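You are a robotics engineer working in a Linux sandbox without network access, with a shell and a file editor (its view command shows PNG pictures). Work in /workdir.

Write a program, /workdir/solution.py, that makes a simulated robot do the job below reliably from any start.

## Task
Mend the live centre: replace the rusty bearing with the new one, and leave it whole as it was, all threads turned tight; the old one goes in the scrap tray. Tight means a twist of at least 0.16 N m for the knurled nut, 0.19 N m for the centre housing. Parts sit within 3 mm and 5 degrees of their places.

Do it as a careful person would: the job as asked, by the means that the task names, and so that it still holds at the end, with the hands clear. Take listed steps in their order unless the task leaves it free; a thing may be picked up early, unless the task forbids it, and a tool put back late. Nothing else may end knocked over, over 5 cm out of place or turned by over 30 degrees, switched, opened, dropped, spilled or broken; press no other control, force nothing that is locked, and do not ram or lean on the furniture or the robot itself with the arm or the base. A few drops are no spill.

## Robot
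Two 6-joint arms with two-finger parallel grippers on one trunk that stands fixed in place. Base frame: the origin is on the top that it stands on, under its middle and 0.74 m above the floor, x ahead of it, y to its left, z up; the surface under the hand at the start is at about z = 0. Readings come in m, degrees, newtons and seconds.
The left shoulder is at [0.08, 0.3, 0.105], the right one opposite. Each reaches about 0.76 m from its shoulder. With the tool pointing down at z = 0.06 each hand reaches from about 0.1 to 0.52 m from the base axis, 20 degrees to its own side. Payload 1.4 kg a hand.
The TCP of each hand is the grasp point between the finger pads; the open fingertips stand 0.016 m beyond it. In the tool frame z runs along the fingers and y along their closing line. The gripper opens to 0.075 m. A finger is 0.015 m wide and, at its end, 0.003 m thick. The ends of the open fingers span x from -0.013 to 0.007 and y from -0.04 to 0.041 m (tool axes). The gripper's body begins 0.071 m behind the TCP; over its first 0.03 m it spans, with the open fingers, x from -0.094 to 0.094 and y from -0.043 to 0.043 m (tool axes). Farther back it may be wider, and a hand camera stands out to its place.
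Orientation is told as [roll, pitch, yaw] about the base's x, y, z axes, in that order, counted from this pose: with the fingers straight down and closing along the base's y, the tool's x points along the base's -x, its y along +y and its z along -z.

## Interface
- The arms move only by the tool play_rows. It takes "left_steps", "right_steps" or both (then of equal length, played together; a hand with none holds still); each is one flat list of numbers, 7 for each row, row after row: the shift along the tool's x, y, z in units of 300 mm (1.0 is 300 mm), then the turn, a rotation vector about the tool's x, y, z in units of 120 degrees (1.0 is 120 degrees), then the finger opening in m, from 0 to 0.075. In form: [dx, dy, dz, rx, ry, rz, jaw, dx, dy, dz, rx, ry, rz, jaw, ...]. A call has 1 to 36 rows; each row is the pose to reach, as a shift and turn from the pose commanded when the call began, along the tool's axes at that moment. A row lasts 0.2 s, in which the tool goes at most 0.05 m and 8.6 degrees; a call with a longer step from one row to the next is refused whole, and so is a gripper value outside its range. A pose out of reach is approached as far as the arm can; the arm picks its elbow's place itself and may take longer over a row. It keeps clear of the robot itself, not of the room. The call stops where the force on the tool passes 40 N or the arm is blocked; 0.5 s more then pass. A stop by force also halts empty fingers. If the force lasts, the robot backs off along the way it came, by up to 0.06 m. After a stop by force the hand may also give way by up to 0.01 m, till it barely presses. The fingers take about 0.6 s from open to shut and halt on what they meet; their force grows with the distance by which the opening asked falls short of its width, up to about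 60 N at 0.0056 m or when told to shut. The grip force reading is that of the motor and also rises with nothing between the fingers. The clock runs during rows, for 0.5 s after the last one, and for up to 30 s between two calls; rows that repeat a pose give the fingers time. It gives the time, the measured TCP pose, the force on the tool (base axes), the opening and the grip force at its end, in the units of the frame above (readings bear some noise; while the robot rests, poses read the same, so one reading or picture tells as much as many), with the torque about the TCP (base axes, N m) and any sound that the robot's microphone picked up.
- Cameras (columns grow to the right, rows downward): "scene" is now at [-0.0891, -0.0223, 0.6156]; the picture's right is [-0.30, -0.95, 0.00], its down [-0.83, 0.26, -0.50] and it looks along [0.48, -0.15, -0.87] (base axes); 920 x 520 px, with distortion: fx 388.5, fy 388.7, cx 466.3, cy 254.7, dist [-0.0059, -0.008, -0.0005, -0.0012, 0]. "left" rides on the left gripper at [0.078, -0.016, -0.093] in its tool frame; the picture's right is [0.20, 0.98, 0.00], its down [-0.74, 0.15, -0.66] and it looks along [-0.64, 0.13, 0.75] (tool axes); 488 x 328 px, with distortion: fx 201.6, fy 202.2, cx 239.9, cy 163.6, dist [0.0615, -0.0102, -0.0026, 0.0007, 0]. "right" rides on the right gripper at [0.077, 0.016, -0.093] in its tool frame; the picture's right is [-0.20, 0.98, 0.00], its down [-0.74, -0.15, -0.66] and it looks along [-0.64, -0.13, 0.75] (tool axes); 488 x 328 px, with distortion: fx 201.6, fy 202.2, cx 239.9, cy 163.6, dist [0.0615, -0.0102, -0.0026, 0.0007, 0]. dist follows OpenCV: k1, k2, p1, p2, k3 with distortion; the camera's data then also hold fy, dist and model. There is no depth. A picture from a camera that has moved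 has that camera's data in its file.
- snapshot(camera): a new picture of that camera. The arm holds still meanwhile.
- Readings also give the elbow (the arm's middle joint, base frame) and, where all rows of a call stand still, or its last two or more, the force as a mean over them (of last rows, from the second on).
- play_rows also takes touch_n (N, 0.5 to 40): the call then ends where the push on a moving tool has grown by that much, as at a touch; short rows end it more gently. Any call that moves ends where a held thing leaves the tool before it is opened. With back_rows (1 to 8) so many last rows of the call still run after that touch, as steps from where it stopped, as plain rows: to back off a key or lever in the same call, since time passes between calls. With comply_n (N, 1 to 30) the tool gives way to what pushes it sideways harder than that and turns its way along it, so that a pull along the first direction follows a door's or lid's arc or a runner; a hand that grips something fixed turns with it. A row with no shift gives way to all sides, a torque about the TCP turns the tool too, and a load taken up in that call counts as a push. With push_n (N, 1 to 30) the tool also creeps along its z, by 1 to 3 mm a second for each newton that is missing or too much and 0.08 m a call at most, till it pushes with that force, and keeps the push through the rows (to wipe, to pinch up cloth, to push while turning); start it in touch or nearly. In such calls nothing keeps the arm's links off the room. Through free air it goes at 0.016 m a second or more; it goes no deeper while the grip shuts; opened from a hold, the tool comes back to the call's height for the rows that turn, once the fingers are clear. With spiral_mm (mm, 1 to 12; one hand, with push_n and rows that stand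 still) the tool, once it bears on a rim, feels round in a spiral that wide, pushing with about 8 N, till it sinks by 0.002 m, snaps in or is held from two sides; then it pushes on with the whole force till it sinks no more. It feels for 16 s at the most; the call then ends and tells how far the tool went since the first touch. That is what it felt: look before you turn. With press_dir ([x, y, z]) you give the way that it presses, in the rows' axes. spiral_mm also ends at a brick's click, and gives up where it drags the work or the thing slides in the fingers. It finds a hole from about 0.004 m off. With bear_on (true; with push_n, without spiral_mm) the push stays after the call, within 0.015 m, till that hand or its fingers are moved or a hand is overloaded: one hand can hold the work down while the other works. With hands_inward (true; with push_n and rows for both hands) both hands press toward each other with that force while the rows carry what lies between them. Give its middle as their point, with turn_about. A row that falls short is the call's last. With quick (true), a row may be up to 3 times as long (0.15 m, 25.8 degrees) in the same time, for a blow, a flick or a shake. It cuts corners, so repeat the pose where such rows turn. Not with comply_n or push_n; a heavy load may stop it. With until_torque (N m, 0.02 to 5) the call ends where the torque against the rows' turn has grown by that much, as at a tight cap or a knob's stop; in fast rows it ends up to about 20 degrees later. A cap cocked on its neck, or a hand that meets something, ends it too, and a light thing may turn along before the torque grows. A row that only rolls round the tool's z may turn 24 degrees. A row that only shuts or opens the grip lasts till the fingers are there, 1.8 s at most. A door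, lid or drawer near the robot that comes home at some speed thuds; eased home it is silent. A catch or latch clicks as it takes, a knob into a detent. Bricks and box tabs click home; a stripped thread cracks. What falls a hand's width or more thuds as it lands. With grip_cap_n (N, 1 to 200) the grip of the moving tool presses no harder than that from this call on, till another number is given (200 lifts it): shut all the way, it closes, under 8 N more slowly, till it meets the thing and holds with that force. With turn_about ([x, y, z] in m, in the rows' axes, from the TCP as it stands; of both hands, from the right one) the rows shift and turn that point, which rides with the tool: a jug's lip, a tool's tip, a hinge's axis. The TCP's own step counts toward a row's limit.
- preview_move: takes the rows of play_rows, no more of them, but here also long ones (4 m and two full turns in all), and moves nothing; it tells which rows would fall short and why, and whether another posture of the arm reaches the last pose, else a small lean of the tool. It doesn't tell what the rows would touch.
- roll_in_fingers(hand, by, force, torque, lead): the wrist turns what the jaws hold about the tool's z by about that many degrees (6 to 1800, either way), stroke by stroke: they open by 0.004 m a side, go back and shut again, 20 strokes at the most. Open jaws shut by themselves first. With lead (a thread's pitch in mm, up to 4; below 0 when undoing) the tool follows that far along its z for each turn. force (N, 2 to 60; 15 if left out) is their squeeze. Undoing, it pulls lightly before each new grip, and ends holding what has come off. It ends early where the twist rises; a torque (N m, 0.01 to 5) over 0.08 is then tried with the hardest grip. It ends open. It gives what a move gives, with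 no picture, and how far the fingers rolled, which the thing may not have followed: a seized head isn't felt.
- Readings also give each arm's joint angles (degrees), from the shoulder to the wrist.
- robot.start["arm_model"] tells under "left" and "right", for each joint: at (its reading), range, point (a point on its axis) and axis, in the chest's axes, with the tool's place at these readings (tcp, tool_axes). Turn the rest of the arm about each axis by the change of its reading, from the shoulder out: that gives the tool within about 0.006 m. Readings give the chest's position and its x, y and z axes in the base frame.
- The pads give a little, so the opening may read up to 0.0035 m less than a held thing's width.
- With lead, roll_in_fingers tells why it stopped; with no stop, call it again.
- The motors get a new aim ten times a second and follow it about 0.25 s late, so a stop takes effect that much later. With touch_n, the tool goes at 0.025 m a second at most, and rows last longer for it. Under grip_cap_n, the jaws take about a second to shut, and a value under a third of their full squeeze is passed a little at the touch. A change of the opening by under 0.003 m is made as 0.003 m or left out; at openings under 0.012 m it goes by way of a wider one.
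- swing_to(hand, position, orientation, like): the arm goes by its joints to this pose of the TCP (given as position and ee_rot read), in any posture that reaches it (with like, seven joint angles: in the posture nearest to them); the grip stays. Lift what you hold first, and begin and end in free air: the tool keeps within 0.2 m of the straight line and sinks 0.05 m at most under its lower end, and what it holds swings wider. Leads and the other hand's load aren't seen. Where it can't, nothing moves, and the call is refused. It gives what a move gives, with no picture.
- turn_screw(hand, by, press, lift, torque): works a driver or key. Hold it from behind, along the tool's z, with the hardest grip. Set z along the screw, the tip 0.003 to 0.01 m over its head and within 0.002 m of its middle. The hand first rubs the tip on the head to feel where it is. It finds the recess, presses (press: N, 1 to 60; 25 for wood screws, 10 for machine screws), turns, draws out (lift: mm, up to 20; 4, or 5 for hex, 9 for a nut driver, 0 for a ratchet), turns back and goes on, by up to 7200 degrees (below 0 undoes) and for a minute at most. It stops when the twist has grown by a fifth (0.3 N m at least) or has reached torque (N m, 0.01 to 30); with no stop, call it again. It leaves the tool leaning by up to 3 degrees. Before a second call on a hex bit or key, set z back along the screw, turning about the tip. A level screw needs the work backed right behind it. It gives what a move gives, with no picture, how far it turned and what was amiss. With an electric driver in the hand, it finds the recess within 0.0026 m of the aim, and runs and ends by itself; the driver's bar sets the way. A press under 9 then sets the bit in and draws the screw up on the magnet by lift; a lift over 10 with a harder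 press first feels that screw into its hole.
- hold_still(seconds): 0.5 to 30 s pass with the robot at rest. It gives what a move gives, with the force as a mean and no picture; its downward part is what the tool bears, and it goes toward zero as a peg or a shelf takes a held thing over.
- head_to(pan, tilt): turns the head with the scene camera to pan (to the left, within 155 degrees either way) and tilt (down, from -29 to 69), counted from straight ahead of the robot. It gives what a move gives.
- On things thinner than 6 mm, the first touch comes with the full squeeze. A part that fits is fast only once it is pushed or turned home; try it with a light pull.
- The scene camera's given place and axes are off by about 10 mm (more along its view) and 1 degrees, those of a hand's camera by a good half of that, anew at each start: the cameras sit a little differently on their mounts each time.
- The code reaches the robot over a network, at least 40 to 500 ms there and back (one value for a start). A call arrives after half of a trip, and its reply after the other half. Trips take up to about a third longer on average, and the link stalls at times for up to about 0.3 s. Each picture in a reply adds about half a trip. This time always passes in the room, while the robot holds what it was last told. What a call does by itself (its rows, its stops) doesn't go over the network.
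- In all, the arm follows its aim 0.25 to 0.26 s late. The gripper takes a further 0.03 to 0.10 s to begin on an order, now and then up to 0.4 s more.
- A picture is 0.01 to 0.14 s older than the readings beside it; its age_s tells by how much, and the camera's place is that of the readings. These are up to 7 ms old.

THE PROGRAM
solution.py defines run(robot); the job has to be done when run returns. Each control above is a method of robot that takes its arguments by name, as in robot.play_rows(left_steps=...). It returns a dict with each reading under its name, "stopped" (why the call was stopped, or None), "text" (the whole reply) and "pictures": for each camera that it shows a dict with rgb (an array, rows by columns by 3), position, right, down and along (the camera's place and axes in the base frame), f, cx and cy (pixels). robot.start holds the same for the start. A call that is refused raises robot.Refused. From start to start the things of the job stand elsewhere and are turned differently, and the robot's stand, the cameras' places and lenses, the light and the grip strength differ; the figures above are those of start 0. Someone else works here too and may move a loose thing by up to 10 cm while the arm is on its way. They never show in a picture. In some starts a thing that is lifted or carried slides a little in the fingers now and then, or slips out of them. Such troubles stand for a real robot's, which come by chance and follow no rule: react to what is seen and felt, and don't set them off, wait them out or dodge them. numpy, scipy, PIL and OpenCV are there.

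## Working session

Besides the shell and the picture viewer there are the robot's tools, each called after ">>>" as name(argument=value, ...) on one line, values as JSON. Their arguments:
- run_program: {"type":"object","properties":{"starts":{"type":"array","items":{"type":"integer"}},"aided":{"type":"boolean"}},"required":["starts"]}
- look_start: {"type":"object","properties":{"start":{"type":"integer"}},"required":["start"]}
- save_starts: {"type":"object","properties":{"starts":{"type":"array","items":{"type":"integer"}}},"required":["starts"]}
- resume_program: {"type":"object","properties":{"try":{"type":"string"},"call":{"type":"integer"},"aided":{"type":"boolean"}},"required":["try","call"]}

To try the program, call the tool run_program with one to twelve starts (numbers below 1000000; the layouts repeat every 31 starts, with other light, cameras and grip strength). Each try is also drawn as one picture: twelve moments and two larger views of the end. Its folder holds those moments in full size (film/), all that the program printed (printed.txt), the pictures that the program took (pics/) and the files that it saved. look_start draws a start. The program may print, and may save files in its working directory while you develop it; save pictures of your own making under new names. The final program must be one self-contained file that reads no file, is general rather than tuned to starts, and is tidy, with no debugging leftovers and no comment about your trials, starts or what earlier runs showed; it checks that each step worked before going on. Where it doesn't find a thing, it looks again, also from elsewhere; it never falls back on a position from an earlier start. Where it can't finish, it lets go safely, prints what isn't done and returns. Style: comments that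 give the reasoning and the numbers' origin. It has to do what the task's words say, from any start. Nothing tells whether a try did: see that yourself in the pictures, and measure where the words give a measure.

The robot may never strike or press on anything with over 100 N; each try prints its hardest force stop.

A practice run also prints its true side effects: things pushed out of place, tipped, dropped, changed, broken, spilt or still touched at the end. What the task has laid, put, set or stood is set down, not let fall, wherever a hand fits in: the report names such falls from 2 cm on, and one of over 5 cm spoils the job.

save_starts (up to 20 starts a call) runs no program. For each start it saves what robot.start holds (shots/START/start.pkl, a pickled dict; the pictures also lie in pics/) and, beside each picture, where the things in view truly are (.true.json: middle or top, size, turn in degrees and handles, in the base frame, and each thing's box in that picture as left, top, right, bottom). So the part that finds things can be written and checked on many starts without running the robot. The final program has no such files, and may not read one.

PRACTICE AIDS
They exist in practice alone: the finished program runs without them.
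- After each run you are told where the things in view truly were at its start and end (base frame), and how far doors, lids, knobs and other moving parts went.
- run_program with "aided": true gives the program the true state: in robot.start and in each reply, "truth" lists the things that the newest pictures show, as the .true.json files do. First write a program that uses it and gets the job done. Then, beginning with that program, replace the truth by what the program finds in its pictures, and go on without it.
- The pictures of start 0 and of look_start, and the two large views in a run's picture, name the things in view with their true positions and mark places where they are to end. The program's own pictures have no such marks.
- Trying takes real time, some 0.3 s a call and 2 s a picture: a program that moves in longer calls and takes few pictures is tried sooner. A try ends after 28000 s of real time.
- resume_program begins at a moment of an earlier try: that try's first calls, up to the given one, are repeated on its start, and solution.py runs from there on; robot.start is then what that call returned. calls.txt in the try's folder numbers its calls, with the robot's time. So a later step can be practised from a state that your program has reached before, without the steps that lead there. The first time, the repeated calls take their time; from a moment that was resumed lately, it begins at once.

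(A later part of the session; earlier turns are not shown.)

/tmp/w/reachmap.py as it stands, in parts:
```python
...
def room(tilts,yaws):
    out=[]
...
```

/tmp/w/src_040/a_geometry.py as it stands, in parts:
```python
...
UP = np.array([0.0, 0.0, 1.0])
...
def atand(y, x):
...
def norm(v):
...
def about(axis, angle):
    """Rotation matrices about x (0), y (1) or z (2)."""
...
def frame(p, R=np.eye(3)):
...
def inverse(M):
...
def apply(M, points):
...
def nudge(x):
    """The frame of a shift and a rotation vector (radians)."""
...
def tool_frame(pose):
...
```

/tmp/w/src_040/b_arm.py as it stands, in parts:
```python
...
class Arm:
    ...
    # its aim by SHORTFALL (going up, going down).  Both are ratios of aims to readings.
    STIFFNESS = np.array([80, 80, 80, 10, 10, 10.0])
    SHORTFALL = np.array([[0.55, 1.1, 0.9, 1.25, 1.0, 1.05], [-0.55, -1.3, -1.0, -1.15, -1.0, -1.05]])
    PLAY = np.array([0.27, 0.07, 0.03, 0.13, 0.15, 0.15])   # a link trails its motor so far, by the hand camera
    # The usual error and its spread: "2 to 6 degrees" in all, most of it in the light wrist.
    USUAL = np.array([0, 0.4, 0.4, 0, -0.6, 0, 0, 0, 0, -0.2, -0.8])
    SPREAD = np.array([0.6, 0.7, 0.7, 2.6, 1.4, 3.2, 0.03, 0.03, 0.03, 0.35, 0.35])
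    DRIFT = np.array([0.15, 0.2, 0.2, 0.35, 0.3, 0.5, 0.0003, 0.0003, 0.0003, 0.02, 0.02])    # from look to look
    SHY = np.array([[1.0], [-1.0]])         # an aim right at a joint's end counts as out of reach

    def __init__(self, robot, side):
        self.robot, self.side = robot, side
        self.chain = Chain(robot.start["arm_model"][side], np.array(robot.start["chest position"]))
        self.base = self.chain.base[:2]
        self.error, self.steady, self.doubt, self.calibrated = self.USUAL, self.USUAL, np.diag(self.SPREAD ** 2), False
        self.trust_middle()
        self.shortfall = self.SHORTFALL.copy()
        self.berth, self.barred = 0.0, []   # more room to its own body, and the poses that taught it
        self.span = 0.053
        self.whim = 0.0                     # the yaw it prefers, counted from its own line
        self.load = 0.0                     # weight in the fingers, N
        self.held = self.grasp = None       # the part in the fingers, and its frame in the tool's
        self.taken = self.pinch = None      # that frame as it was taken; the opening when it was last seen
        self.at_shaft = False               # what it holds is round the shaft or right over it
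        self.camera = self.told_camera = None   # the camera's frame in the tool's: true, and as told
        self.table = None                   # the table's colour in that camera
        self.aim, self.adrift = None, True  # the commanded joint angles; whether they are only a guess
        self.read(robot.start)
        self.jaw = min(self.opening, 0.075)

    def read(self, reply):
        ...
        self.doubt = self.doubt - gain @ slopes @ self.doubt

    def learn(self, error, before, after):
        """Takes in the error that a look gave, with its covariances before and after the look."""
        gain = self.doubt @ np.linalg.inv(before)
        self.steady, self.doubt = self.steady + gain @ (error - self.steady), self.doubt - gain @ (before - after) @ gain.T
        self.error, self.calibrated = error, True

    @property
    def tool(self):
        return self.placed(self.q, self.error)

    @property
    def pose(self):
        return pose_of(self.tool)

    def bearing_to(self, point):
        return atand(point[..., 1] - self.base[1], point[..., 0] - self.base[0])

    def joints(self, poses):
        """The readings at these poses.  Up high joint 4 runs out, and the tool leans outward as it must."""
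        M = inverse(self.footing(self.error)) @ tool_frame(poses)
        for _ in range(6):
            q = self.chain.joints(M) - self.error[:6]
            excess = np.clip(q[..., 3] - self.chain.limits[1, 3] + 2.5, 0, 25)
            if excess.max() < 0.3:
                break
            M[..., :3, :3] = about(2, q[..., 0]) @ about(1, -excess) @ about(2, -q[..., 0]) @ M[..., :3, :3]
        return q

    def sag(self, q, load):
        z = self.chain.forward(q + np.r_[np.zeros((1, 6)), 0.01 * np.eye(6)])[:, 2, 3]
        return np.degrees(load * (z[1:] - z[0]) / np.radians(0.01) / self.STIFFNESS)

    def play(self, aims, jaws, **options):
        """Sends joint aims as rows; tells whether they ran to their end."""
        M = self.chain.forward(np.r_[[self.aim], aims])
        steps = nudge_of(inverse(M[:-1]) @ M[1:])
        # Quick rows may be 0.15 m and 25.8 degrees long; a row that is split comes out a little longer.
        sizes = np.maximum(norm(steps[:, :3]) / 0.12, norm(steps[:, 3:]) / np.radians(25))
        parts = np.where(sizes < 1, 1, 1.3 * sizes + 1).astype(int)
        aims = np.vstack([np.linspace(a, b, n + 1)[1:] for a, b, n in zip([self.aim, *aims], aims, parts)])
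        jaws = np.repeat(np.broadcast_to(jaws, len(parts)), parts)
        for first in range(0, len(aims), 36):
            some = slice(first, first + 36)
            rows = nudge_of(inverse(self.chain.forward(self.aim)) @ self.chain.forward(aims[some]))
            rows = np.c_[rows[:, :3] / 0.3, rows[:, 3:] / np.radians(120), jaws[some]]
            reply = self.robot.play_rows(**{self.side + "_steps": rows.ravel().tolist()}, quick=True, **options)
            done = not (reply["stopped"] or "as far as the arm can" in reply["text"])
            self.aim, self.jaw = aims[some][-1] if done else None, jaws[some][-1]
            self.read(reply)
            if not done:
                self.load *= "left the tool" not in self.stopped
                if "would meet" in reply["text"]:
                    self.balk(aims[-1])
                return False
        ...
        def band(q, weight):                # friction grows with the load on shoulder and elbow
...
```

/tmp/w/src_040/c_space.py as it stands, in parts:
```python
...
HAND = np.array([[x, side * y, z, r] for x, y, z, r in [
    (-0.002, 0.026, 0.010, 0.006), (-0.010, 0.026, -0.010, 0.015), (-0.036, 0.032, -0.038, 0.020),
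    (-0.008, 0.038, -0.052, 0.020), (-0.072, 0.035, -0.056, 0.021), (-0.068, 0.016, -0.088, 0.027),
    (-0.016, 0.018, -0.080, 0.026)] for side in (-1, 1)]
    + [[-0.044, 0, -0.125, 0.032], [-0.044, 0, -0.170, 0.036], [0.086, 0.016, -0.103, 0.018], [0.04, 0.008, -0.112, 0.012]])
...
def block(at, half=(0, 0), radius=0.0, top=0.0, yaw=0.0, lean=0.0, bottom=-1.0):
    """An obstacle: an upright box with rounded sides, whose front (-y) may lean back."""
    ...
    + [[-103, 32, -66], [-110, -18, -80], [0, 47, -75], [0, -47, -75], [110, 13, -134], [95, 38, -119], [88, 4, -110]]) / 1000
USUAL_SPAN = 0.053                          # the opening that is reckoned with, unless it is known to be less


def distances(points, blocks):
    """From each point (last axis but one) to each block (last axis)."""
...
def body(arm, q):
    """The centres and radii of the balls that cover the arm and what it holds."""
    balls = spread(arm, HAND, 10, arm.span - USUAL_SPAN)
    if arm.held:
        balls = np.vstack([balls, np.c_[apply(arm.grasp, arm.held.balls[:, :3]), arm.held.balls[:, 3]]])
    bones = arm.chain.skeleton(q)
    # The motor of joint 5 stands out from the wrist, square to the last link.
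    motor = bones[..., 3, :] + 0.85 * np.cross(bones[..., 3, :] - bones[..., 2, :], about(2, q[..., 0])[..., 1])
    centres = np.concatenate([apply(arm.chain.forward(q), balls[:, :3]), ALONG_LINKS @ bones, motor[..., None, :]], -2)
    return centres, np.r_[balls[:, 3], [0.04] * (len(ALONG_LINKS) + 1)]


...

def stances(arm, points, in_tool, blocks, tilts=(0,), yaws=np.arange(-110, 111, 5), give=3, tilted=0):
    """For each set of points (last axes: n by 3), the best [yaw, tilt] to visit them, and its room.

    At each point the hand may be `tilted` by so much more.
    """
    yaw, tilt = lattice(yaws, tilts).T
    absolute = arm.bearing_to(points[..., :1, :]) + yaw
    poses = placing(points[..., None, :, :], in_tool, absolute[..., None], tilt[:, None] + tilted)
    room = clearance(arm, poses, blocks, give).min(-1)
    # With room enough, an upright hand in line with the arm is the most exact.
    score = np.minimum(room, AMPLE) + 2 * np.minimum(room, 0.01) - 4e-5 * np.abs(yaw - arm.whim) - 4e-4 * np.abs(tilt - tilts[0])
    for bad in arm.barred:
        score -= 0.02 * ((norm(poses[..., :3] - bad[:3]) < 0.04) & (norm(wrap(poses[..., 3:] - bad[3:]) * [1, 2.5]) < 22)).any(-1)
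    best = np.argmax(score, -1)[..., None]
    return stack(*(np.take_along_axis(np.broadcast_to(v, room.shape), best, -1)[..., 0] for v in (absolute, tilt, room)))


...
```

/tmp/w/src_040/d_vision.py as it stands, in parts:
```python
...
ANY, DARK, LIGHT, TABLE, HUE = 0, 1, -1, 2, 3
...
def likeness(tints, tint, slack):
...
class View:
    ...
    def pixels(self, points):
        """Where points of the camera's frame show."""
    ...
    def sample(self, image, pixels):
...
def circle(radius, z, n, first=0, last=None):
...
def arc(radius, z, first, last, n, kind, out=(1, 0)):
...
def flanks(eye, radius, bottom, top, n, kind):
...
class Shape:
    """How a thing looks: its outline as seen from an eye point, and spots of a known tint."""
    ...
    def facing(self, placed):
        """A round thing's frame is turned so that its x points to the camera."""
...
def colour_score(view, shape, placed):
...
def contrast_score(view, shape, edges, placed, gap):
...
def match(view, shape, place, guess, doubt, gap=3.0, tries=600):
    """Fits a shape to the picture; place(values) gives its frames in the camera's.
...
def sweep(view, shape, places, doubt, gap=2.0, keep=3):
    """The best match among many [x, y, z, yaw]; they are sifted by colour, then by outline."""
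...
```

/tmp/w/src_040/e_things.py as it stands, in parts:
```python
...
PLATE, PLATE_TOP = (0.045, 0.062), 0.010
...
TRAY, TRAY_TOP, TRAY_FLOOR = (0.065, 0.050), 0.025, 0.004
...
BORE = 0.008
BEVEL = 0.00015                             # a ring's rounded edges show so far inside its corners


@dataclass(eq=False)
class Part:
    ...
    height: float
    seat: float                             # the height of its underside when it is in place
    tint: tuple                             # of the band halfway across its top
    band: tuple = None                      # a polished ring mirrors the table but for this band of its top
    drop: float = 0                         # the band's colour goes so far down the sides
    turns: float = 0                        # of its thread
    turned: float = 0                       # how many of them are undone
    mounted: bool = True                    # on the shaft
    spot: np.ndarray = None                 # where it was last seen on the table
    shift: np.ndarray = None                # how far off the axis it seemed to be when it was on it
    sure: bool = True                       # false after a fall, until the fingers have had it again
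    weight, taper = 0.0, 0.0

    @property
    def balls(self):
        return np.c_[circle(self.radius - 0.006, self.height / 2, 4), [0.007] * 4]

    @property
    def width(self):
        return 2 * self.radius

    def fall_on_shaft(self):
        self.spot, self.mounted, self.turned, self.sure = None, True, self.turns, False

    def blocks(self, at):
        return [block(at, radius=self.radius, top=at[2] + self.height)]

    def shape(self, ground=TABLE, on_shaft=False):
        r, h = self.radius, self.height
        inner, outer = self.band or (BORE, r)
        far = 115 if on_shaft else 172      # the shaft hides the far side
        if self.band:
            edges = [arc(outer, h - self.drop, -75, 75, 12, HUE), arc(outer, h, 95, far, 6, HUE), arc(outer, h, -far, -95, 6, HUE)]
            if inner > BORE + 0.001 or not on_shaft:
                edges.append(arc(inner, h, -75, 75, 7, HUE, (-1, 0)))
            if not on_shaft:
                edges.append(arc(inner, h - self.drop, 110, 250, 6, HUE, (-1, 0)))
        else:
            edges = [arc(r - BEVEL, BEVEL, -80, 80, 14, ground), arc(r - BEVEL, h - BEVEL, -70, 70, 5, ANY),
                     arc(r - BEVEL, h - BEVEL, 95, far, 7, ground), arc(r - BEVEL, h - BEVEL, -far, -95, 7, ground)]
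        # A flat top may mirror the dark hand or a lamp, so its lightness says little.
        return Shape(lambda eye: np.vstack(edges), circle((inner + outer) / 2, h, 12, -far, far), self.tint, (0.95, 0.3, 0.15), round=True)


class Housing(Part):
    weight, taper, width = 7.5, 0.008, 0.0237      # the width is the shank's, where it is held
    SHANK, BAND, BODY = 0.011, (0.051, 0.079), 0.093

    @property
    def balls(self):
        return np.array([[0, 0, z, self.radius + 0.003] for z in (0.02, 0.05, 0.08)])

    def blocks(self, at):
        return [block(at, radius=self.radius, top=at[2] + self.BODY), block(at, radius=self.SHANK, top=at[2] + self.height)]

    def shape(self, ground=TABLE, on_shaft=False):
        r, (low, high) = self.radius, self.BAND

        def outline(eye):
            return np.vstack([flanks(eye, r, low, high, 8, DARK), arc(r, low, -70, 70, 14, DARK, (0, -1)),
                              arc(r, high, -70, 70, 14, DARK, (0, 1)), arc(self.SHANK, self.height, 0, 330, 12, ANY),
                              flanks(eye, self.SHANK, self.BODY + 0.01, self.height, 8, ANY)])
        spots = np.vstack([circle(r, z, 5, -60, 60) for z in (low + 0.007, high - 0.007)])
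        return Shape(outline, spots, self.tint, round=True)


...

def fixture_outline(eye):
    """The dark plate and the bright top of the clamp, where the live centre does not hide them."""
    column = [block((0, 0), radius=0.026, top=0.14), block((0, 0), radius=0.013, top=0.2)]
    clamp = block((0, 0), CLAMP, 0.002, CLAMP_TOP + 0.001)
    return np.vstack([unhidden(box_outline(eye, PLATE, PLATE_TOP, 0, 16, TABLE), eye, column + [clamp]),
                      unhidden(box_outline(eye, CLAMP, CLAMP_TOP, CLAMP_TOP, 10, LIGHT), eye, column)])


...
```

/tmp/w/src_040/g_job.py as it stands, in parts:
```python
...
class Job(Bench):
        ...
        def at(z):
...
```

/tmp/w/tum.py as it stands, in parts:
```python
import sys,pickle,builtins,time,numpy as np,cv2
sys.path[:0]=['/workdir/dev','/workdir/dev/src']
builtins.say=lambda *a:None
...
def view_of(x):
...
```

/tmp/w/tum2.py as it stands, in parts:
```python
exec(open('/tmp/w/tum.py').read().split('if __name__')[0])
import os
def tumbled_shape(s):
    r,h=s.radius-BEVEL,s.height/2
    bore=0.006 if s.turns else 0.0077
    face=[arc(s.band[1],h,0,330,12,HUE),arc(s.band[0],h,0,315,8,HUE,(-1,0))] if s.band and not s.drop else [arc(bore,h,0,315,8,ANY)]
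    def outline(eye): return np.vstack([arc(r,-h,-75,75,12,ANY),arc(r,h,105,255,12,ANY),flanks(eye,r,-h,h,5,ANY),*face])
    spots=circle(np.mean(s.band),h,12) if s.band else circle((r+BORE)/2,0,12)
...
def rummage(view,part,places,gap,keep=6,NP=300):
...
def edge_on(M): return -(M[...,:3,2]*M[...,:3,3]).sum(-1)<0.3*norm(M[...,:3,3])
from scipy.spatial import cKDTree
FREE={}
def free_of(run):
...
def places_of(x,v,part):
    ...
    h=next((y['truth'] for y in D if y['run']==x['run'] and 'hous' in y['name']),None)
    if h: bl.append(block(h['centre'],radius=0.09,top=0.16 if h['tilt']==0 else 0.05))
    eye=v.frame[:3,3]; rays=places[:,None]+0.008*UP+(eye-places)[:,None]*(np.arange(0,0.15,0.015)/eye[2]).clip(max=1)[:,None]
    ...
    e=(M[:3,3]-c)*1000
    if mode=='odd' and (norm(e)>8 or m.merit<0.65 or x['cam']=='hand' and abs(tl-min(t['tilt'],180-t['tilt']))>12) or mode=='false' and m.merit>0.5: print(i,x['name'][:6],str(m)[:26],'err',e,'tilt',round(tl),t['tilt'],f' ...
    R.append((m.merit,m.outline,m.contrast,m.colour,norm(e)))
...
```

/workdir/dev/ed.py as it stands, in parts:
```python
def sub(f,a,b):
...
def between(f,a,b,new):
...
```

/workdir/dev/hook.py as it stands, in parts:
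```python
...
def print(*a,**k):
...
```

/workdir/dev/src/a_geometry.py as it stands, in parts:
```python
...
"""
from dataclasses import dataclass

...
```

```bash
cd /workdir; cat dev/ed.py; cat > /tmp/w/e42.py <<'E'
import sys; sys.path.insert(0,'/workdir/dev'); from ed import *
# --- arm
sub('b_arm.py','''    SHY = np.array([[1.0], [-1.0]])         # an aim right at a joint's end counts as out of reach
''','''    SHY = np.array([[1.0], [-1.0]])         # an aim right at a joint's end counts as out of reach
    SPAN = 0.053                            # the opening round the widest ring
''')
sub('b_arm.py','''        self.span = 0.053
''','''        self.span = self.SPAN               # the opening that its room is reckoned with
''')
sub('b_arm.py','''        self.table = None                   # the table's colour in that camera
''','''        self.camera_share = 0.0             # how much of the fingers' outline bears that out
        self.table = None                   # the table's colour in that camera
''')
# --- space
sub('c_space.py','''USUAL_SPAN = 0.053                          # the opening that is reckoned with, unless it is known to be less
''','')
sub('c_space.py','arm.span - USUAL_SPAN','arm.span - arm.SPAN')
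sub('c_space.py','''give=3, tilted=0):
    """For each set of points (last axes: n by 3), the best [yaw, tilt] to visit them, and its room.

    At each point the hand may be `tilted` by so much more.
''','''give=3, tilted=0, in_view=False):
    """For each set of points (last axes: n by 3), the best [yaw, tilt] to visit them, and its room.

    At each point the hand may be `tilted` by so much more.  With `in_view`, the camera should see
    the first point from the last.
''')
sub('c_space.py','''    for bad in arm.barred:
''','''    if in_view:
        eyes = apply(tool_frame(poses[..., -1, :]), HAND[-2:-1, :3])[..., 0, :]
        score += distances(np.linspace(points[..., :1, :], eyes, 9)[2:-1], blocks).min((0, -1)).clip(max=0.018)
    for bad in arm.barred:
''')
# --- things
sub('e_things.py','from dataclasses','from dataclasses') if 0 else None
sub('e_things.py','''    spot: np.ndarray = None                 # where it was last seen on the table
''','''    spot: np.ndarray = None                 # where it was last seen: under its waist, as low as it reaches
    axis: np.ndarray = None                 # given where it does not stand upright on the bare table
    not_at: tuple = ()                      # where it seemed to lie tumbled, and did not
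''')
sub('e_things.py','''    weight, taper = 0.0, 0.0

''','''    weight, taper, reversible = 0.0, 0.0, True
    # How it may come to rest, as [height of its lowest point, level rotation vector]: flat on the
    # table, the tray's floor, the plate or another ring; leaning; or on its edge.
    LIES = np.roll(np.vstack([np.outer([0, TRAY_FLOOR, PLATE_TOP, 0.02], UP), circle(np.pi / 2, 0, 12, 0, 165),
                              *(circle(np.radians(18 * k), 0, 2 + 4 * k) for k in (1, 2, 3, 4))]), 1, 1)

''')
between('e_things.py','    def fall_on_shaft(self):','    def shape(self, ground=TABLE, on_shaft=False):\n        r, h = self.radius, self.height\n        inner','''    @property
    def waist(self):
        return self.height / 2

    def waist_height(self, axis):
        """Over its lowest point."""
        return self.radius * norm(axis[..., :2]) + self.waist * np.abs(axis[..., 2])

    def lying(self, values):
        """Its frames for [spot, level rotation vector]."""
        M = nudge(values @ np.eye(5, 6))
        M[..., :3, 3] += self.waist_height(M[..., :3, 2])[..., None] * UP - self.waist * M[..., :3, 2]
        return M

    def pick_up(self):
        self.spot, self.axis, self.not_at, self.mounted, self.sure = None, None, (), False, True

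    def fall_on_shaft(self):
        self.pick_up()
        self.mounted, self.turned, self.sure = True, self.turns, False

    def blocks(self, at):
        if self.axis is None:
            return self.upright_blocks(at)
        long = self.height / 2 * norm(self.axis[:2]) + self.radius * abs(self.axis[2])
        return [block(at + (self.height / 2 - self.waist) * self.axis, (long, self.radius), 0,
                      at[2] + 2 * self.waist_height(self.axis), atand(self.axis[1], self.axis[0]))]

    def upright_blocks(self, at):
        return [block(at, radius=self.radius, top=at[2] + self.height)]

    def tumbled_shape(self):
        """As it looks on any ground and from any side.  Spots inside its wall always show on it."""
        r, h = self.radius - BEVEL, self.height
        face = ([arc(self.band[1], h, 0, 330, 12, HUE), arc(self.band[0], h, 0, 315, 8, HUE, (-1, 0))] if self.band and not self.drop
                else [arc(0.006 if self.turns else BORE - 0.0003, h, 0, 315, 8, ANY)])
        return Shape(lambda eye: np.vstack([arc(r, 0, -75, 75, 12, ANY), arc(r, h, 105, 255, 12, ANY), flanks(eye, r, 0, h, 5, ANY), *face]),
                     circle(np.mean(self.band), h, 12) if self.band else circle((r + BORE) / 2, h / 2, 12), self.tint, RING_SLACK, round=True)

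''')
sub('e_things.py','''        # A flat top may mirror the dark hand or a lamp, so its lightness says little.
        return Shape(lambda eye: np.vstack(edges), circle((inner + outer) / 2, h, 12, -far, far), self.tint, (0.95, 0.3, 0.15), round=True)''','''        return Shape(lambda eye: np.vstack(edges), circle((inner + outer) / 2, h, 12, -far, far), self.tint, RING_SLACK, round=True)''')
sub('e_things.py','''so far inside its corners
''','''so far inside its corners
RING_SLACK = (0.95, 0.3, 0.15)              # a flat top may mirror the dark hand or a lamp, so its lightness says little
''')
sub('e_things.py','''    SHANK, BAND, BODY = 0.011, (0.051, 0.079), 0.093
''','''    SHANK, BAND, BODY = 0.011, (0.051, 0.079), 0.093
    waist, reversible, LIES = np.mean(BAND), False, np.roll(circle(np.pi / 2, 0, 48), 1, 1)
''')
sub('e_things.py','''    def blocks(self, at):
        return [block(at, radius=self.radius, top=at[2] + self.BODY), block(at, radius=self.SHANK, top=at[2] + self.height)]
''','''    def upright_blocks(self, at):
        return [block(at, radius=self.radius, top=at[2] + self.BODY), block(at, radius=self.SHANK, top=at[2] + self.height)]

    def tumbled_shape(self):
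        upright = self.shape()
        return Shape(lambda eye: np.vstack([upright.outline(eye), flanks(eye, self.radius, 0, self.BAND[0], 8, ANY), arc(self.radius, 0, -70, 70, 8, ANY)]),
                     upright.spots, self.tint, round=True)
''')
sub('e_things.py','''def fixture_outline(eye):''','''def rummage(view, part, places, gap):
    """The best match of a part that has come to rest anyhow, at one of these places."""
    shape, eye, turned_over = part.tumbled_shape(), view.frame[:3, 3], frame(part.height * UP, about(0, 180))

    def place(values):                      # a ring's two faces are alike, so the one that shows counts as its top
        M = inverse(view.frame) @ part.lying(values)
        return np.where((part.reversible & (facing_share(M) < 0))[..., None, None], M @ turned_over, M)

    def facing_share(M):
        return (-(M[..., :3, 2] * M[..., :3, 3]).sum(-1) - part.waist) / norm(M[..., :3, 3])

    def edge_on(M):                         # seen so, a ring is a box, and fits on any straight edge
        return part.reversible & (facing_share(M) < 0.3)

    # Every lie is tried on the rays to the 300 places where its colour stands out most.
    places = places + part.radius / 2 * UP
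    like = likeness(view.layers[..., :3], shape.tint, shape.slack) * view.open
    inner, outer = (view.sample(like, view.pixels(apply(inverse(view.frame), places)[:, None] + circle(k * part.radius, 0, 12))).mean(-1)
                    for k in (0.75, 1.7))
    rays, lies = places[np.argsort(0.6 * outer - inner)[:300]] - eye, np.c_[np.zeros((len(part.LIES), 2)), part.LIES]
    heights = apply(part.lying(lies), part.waist * UP[None])[:, 0, 2]
    guesses = (lies + (eye + rays[:, None] * ((heights - eye[2]) / rays[:, 2:])[..., None]) @ np.diag([1, 1, 0, 0, 0])[:3]).reshape(-1, 5)
    placed = shape.facing(place(guesses))
    score = (contrast_score(view, shape, shape.outline(np.array([0.1, 0, 0.1])), placed, gap) + colour_score(view, shape, placed)
             - 0.15 * edge_on(placed) - 0.05 * guesses[:, 3:].any(1))
    matches = []
    for _ in range(6):
        best = guesses[score.argmax()]
        matches.append(match(view, shape, place, best, [0.002, 0.002, 0.004, 0.15, 0.15], gap, tries=400))
        matches[-1].outline -= 0.2 * edge_on(place(matches[-1].values))
        score[(norm(guesses[:, :2] - best[:2]) < 0.012) & (norm(guesses[:, 3:] - best[3:]) < 0.3)] = -9
    return max(matches, key=lambda m: 2 * m.merit + m.outline + m.contrast + m.colour)


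def fixture_outline(eye):''')
E
python3 /tmp/w/e42.py; cat > /tmp/w/tum3.py <<'E'
exec(open('/tmp/w/tum.py').read().split('def tumbled_shape')[0])
src=open('/tmp/w/tum2.py').read(); exec('from scipy.spatial import cKDTree\n'+src[src.index('FREE={}'):src.index("if __name__")].replace('<0.075','<0.1').replace("if h: bl","if h and part.reversible: bl"))
ims=[]
for i,x in enumerate(D):
    t=x['truth']
    if not t or sys.argv[1] not in x['name']: continue
    v=view_of(x); part=P[x['name']]; c=np.array(t['centre']); t0=time.time(); places=places_of(x,v,part)
    if not len(places): continue
    up=sweep(v,part.shape(),np.c_[places,places[:,2]],[0.003,0.003,0.001,1],gap=2.5 if x['cam']=='hand' else 1.5)
    m=rummage(v,part,places,2.5 if x['cam']=='hand' else 1.5); M=part.lying(m.values); tl=np.degrees(np.arccos(abs(M[2,2])))
    e=(M[:3,3]+M[:3,2]*part.height/2-c)*1000
    print(i,x['cam'],x['name'][:6],'up %.2f'%up.merit,'%3.0f'%(norm(up.values[:2]-c[:2])*1000),'| tumbled',str(m)[:26],'err',e,'tilt',round(tl),t['tilt'],'z %.0f'%(m.values[2]*1000),f'{time.time()-t0:.1f}s')
E
python3 /tmp/w/tum3.py hous; python3 /tmp/w/tum3.py brass;  python3 /tmp/w/tum3.py nut
```

```text
def sub(f,a,b):
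    p='/workdir/dev/src/'+f; s=open(p).read(); assert s.count(a)==1,(f,a,s.count(a)); open(p,'w').write(s.replace(a,b))
def between(f,a,b,new):
    p='/workdir/dev/src/'+f; s=open(p).read(); assert s.count(a)==1,(f,a,s.count(a)); i=s.index(a); j=s.index(b,i) if b else len(s); open(p,'w').write(s[:i]+new+s[j:])Traceback (most recent call last):
  File "/tmp/w/tum3.py", line 7, in <module>
    v=view_of(x); part=P[x['name']]; c=np.array(t['centre']); t0=time.time(); places=places_of(x,v,part)
                                                                                     ^^^^^^^^^
NameError: name 'places_of' is not defined
Traceback (most recent call last):
  File "/tmp/w/tum3.py", line 7, in <module>
    v=view_of(x); part=P[x['name']]; c=np.array(t['centre']); t0=time.time(); places=places_of(x,v,part)
                                                                                     ^^^^^^^^^
NameError: name 'places_of' is not defined
Traceback (most recent call last):
  File "/tmp/w/tum3.py", line 7, in <module>
    v=view_of(x); part=P[x['name']]; c=np.array(t['centre']); t0=time.time(); places=places_of(x,v,part)
                                                                                     ^^^^^^^^^
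NameError: name 'places_of' is not defined
```

```bash
cd /workdir; sed -i 's/src.index("if __name__")/src.rindex("if __name__")/' /tmp/w/tum3.py; (python3 /tmp/w/tum3.py hous; python3 /tmp/w/tum3.py brass) > /tmp/w/o1 2>&1 &  (python3 /tmp/w/tum3.py nut; python3 /tmp/w/tum3.py thrust) > /tmp/w/o2 2>&1; wait; cat /tmp/w/o1 /tmp/w/o2
```

```text
0 head centre up 0.51 514 | tumbled [0.40: o0.40 c0.30 t0.90]  err [-149.56 -194.8     7.32] tilt 81 90 z -4 1.7s
1 hand centre up 0.17  23 | tumbled [0.80: o0.80 c0.76 t0.69]  err [ 3.06  4.53 -1.04] tilt 88 90 z -3 0.9s
2 hand centre up 0.18   3 | tumbled [0.74: o0.74 c0.69 t0.73]  err [ 0.31  8.15 -1.19] tilt 88 90 z -3 0.9s
25 head centre up 0.96   0 | tumbled [0.33: o0.33 c0.38 t0.89]  err [-238.77  808.91  -51.66] tilt 86 0 z -2 1.6s
26 hand centre up 0.68   5 | tumbled [0.36: o0.36 c0.31 t0.49]  err [ 35.97  12.77 -53.33] tilt 89 0 z 0 0.9s
27 hand centre up 0.18 101 | tumbled [0.44: o0.44 c0.39 t0.68]  err [-22.     6.85 -53.29] tilt 88 0 z -1 0.9s
46 head centre up 0.25 147 | tumbled [0.32: o0.32 c0.36 t0.86]  err [-302.34  173.13    9.76] tilt 82 90 z -0 1.7s
47 hand centre up 0.15   6 | tumbled [0.78: o0.78 c0.73 t0.77]  err [ 3.23 -5.94  0.12] tilt 88 90 z -3 0.9s
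48 hand centre up 0.14 171 | tumbled [0.69: o0.69 c0.69 t0.77]  err [ 6.47 -3.5   0.51] tilt 89 90 z -0 0.9s
73 head centre up 0.28 341 | tumbled [0.29: o0.29 c0.34 t0.89]  err [-103.53 -403.93    3.06] tilt 85 90 z -0 1.3s
74 hand centre up 0.21 217 | tumbled [0.69: o0.69 c0.73 t0.70]  err [-1.46 -0.51 -2.29] tilt 89 90 z -3 1.0s
75 hand centre up 0.14 215 | tumbled [0.70: o0.70 c0.69 t0.73]  err [-1.85 -1.87 -0.76] tilt 89 90 z -1 0.8s
97 head centre up 0.86   2 | tumbled [0.40: o0.40 c0.40 t0.74]  err [  8.83  -7.84 -54.4 ] tilt 89 0 z -1 1.6s
98 hand centre up 0.61   4 | tumbled [0.29: o0.29 c0.27 t0.51]  err [ -1.98   3.31 -47.92] tilt 85 0 z 0 0.8s
99 hand centre up 0.62   4 | tumbled [0.43: o0.43 c0.39 t0.53]  err [ -5.05  -7.64 -55.18] tilt 90 0 z -1 0.8s
121 head centre up 0.29 140 | tumbled [0.36: o0.36 c0.39 t0.88]  err [-293.82  248.16    2.29] tilt 87 90 z -1 1.4s
122 hand centre up 0.33 150 | tumbled [0.76: o0.76 c0.71 t0.71]  err [-0.47 -4.05 -0.2 ] tilt 88 90 z -2 0.8s
123 hand centre up 0.07  26 | tumbled [0.68: o0.68 c0.68 t0.75]  err [ 3.12 -3.41 -1.33] tilt 88 90 z -3 1.0s
148 head centre up 0.33 234 | tumbled [0.35: o0.35 c0.39 t0.85]  err [-294.11  197.56   -0.96] tilt 89 90 z -2 1.3s
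149 hand centre up 0.08  28 | tumbled [0.75: o0.75 c0.72 t0.75]  err [ 3.68 -4.26  0.76] tilt 87 90 z -2 0.9s
150 hand centre up 0.19  12 | tumbled [0.77: o0.77 c0.73 t0.74]  err [ 4.06 -4.46  1.44] tilt 87 90 z -2 0.9s
172 head centre up 0.36 184 | tumbled [0.35: o0.35 c0.37 t0.85]  err [ 113.63 -225.43   -2.89] tilt 90 90 z -3 1.3s
173 hand centre up 0.11  21 | tumbled [0.74: o0.74 c0.68 t0.69]  err [-0.99 -3.92  0.55] tilt 89 90 z 0 0.9s
174 hand centre up 0.15   5 | tumbled [0.79: o0.79 c0.76 t0.72]  err [ 0.15 -1.15  1.29] tilt 90 90 z 2 0.8s
16 head brass  up 0.11 322 | tumbled [0.11: o0.43 c0.67 t0.06]  err [  10.28 -311.22  -10.09] tilt 4 0 z -1 1.5s
17 hand brass  up 0.55   7 | tumbled [0.93: o0.93 c1.00 t0.93]  err [ 5.53  2.42 -5.53] tilt 26 0 z -0 0.6s
18 hand brass  up 0.01 121 | tumbled [0.02: o0.47 c0.46 t0.01]  err [77.18 88.85 12.61] tilt 22 0 z 18 0.6s
64 head brass  up 0.73   1 | tumbled [0.93: o0.93 c0.98 t0.57]  err [-0.05 -0.4   1.65] tilt 2 180 z 1 1.4s
65 hand brass  up 0.97   3 | tumbled [1.00: o1.00 c1.00 t0.84]  err [ 1.88 -2.55  1.13] tilt 3 180 z 0 0.6s
66 hand brass  up 0.94   4 | tumbled [0.95: o0.95 c0.97 t0.85]  err [ 2.89 -5.05 -1.2 ] tilt 17 180 z -5 0.6s
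88 head brass  up 0.39   6 | tumbled [0.68: o0.68 c0.92 t0.82]  err [0.14 1.89 1.1 ] tilt 86 90 z 1 1.2s
89 hand brass  up 0.30   7 | tumbled [0.75: o0.75 c1.00 t0.85]  err [ 2.58 -3.04  0.05] tilt 89 90 z -0 0.5s
90 hand brass  up 0.52   4 | tumbled [0.93: o0.93 c0.99 t0.90]  err [ 2.08  0.31 -0.66] tilt 90 90 z -1 0.5s
112 head brass  up 0.64   3 | tumbled [0.88: o0.88 c0.98 t0.76]  err [ 0.16 -0.18 -0.12] tilt 23 27 z 0 1.1s
113 hand brass  up 0.45   3 | tumbled [0.90: o0.90 c1.00 t0.57]  err [ 1.41 -1.73 -3.01] tilt 25 27 z -3 0.5s
114 hand brass  up 0.45   9 | tumbled [0.81: o0.81 c1.00 t0.57]  err [-2.9   1.53 -1.53] tilt 24 27 z -1 0.5s
139 head brass  up 0.85   3 | tumbled [0.90: o0.90 c0.97 t0.75]  err [ 0.15  1.14 -1.37] tilt 90 90 z -1 1.0s
140 hand brass  up 0.52   8 | tumbled [0.90: o0.90 c0.99 t0.81]  err [ 2.49 -5.21 -2.36] tilt 89 90 z -2 0.5s
141 hand brass  up 0.39   6 | tumbled [0.80: o0.80 c1.00 t0.80]  err [ 3.14 -1.81 -2.43] tilt 89 90 z -3 0.5s
163 head brass  up 0.14 186 | tumbled [0.43: o0.59 c0.82 t0.22]  err [ 41.35 125.38  -0.97] tilt 62 90 z -3 1.0s
164 hand brass  up 0.36   6 | tumbled [0.70: o0.70 c1.00 t0.86]  err [ 1.24 -5.41 -1.45] tilt 88 90 z -2 0.5s
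165 hand brass  up 0.52   8 | tumbled [0.95: o0.95 c1.00 t0.87]  err [ 3.67 -5.01 -1.64] tilt 89 90 z -2 0.5s
190 head brass  up 0.58   4 | tumbled [0.78: o0.78 c0.93 t0.87]  err [ 1.2   1.74 -0.54] tilt 86 90 z -1 1.0s
191 hand brass  up 0.24   8 | tumbled [0.63: o0.63 c1.00 t0.85]  err [ 4.23  0.88 -5.66] tilt 89 90 z -6 0.4s
192 hand brass  up 0.33   2 | tumbled [0.93: o0.93 c1.00 t0.93]  err [-1.22  1.14 -2.31] tilt 89 90 z -2 0.5s
3 head knurle up 0.94   3 | tumbled [1.00: o1.00 c0.99 t0.96]  err [-0.96 -0.52  0.52] tilt 37 34 z -0 1.2s
4 hand knurle up 0.42   2 | tumbled [0.86: o0.86 c0.91 t0.77]  err [-2.48 -0.66 -0.42] tilt 35 34 z -1 0.6s
5 hand knurle up 0.70   3 | tumbled [0.83: o0.83 c0.98 t0.96]  err [ 0.44  1.51 -1.57] tilt 35 34 z -2 0.6s
28 head knurle up 0.64   6 | tumbled [0.83: o0.83 c0.76 t0.97]  err [-3.62  4.22 10.42] tilt 2 0 z 20 1.2s
29 hand knurle up 0.45   4 | tumbled [0.79: o0.79 c0.75 t0.96]  err [ 3.15 -2.6  -4.42] tilt 17 0 z 1 0.6s
30 hand knurle up 0.59   4 | tumbled [0.86: o0.86 c0.77 t0.99]  err [ 1.81 -2.94 -2.58] tilt 16 0 z 4 0.7s
49 head knurle up 0.42 365 | tumbled [1.00: o1.00 c1.00 t0.76]  err [ 2.9  -5.21 -3.46] tilt 5 180 z -1 1.1s
50 hand knurle up 0.00 110 | tumbled [0.83: o0.83 c0.99 t0.97]  err [ 2.08 -7.67 -0.88] tilt 4 180 z 2 0.5s
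51 hand knurle up 0.39 226 | tumbled [0.98: o0.98 c1.00 t0.95]  err [ 4.4  -5.14 -0.21] tilt 4 180 z 3 0.6s
76 head knurle up 0.94   1 | tumbled [1.00: o1.00 c0.97 t0.96]  err [ 0.55 -0.81 -0.41] tilt 5 0 z -2 1.2s
77 hand knurle up 0.91   6 | tumbled [0.95: o0.95 c0.95 t0.99]  err [ 3.36 -4.81  2.41] tilt 3 0 z 2 0.5s
78 hand knurle up 0.88   5 | tumbled [0.98: o0.98 c0.99 t0.95]  err [ 2.02 -2.65  4.1 ] tilt 9 0 z 2 0.5s
100 head knurle up 0.94   0 | tumbled [1.00: o1.00 c0.97 t0.94]  err [-0.31 -0.29  1.4 ] tilt 6 0 z -0 1.2s
101 hand knurle up 0.91   0 | tumbled [0.95: o0.95 c0.98 t0.96]  err [-0.94 -0.6   2.17] tilt 8 0 z 0 0.6s
102 hand knurle up 0.88   1 | tumbled [0.95: o0.95 c0.98 t0.94]  err [-0.26 -0.66  2.64] tilt 9 0 z 0 0.6s
124 head knurle up 0.70   1 | tumbled [0.98: o0.98 c1.00 t0.83]  err [-0.42 -0.87  0.46] tilt 38 36 z -0 1.3s
125 hand knurle up 0.45   3 | tumbled [0.79: o0.79 c1.00 t0.73]  err [-3.51 -0.52  0.18] tilt 36 36 z -0 0.5s
126 hand knurle up 0.70   5 | tumbled [0.86: o0.86 c1.00 t0.95]  err [-3.19  0.2   1.12] tilt 39 36 z 0 0.5s
151 head knurle up 0.94   1 | tumbled [0.98: o0.98 c0.99 t0.96]  err [-0.23 -0.03  1.26] tilt 8 0 z -1 1.2s
152 hand knurle up 0.88   1 | tumbled [0.95: o0.95 c0.98 t0.95]  err [-1.21 -1.55  1.66] tilt 6 0 z 0 0.6s
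153 hand knurle up 0.91   2 | tumbled [0.93: o0.93 c0.98 t0.97]  err [-1.52 -2.07  2.18] tilt 7 0 z 0 0.6s
175 head knurle up 0.42  52 | tumbled [0.55: o0.55 c0.63 t0.93]  err [ 52.64 -14.96   0.35] tilt 61 41 z -1 1.1s
176 hand knurle up 0.52   5 | tumbled [0.86: o0.86 c0.89 t0.92]  err [-2.13 -2.7  -0.09] tilt 44 41 z -1 0.5s
177 hand knurle up 0.61   4 | tumbled [0.86: o0.86 c0.91 t0.92]  err [-0.55 -2.84 -0.04] tilt 46 41 z -1 0.5s
15 head thrust up 0.81   0 | tumbled [0.69: o0.69 c0.98 t0.68]  err [ 0.11 -0.18  3.94] tilt 30 180 z -3 1.6s
61 head thrust up 1.00   2 | tumbled [0.83: o0.83 c0.70 t0.76]  err [-0.89 -0.32 14.  ] tilt 61 0 z 3 1.1s
62 hand thrust up 0.86   1 | tumbled [0.88: o0.88 c0.68 t0.86]  err [ 0.21 -1.3  -1.33] tilt 12 0 z -5 0.6s
63 hand thrust up 0.86   2 | tumbled [0.93: o0.93 c0.68 t1.00]  err [-1.97  0.41  0.23] tilt 2 0 z -0 0.6s
85 head thrust up 0.89   0 | tumbled [0.64: o0.64 c0.71 t0.85]  err [ -47.37 -136.84    9.53] tilt 88 0 z -1 1.2s
86 hand thrust up 0.89   1 | tumbled [0.76: o0.76 c0.74 t0.84]  err [ 2.76 -0.36  0.79] tilt 24 0 z -5 0.6s
87 hand thrust up 0.95   2 | tumbled [0.93: o0.93 c0.76 t0.99]  err [-0.92  3.14 -2.29] tilt 21 0 z -8 0.5s
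136 head thrust up 0.76   1 | tumbled [1.00: o1.00 c1.00 t0.82]  err [-0.   -1.52 -0.85] tilt 20 19 z -1 1.3s
137 hand thrust up 0.32   4 | tumbled [0.88: o0.88 c0.94 t0.94]  err [-1.37  1.6  -1.91] tilt 18 19 z -1 0.5s
138 hand thrust up 0.41   4 | tumbled [0.90: o0.90 c0.95 t0.92]  err [-1.62  0.16 -1.14] tilt 18 19 z -1 0.6s
160 head thrust up 0.49 444 | tumbled [0.51: o0.51 c0.87 t0.97]  err [ 24.87 293.44  -0.68] tilt 68 60 z 2 1.1s
161 hand thrust up 0.00 204 | tumbled [0.38: o0.38 c0.29 t0.87]  err [-228.45   61.43   -3.59] tilt 69 60 z -1 0.5s
162 hand thrust up 0.05 163 | tumbled [0.71: o0.71 c0.78 t0.50]  err [-2.3  -3.16 -2.33] tilt 89 60 z 2 0.5s
187 head thrust up 0.81   3 | tumbled [0.81: o0.81 c0.83 t0.75]  err [ 4.77 -1.13 -3.48] tilt 0 0 z -4 1.0s
188 hand thrust up 0.92   4 | tumbled [0.71: o0.71 c0.61 t0.97]  err [ 2.99 -3.5  -0.83] tilt 17 0 z -5 0.5s
189 hand thrust up 0.84   2 | tumbled [0.88: o0.88 c0.70 t0.87]  err [ 3.56  1.16 -2.67] tilt 4 0 z -4 0.5s
```

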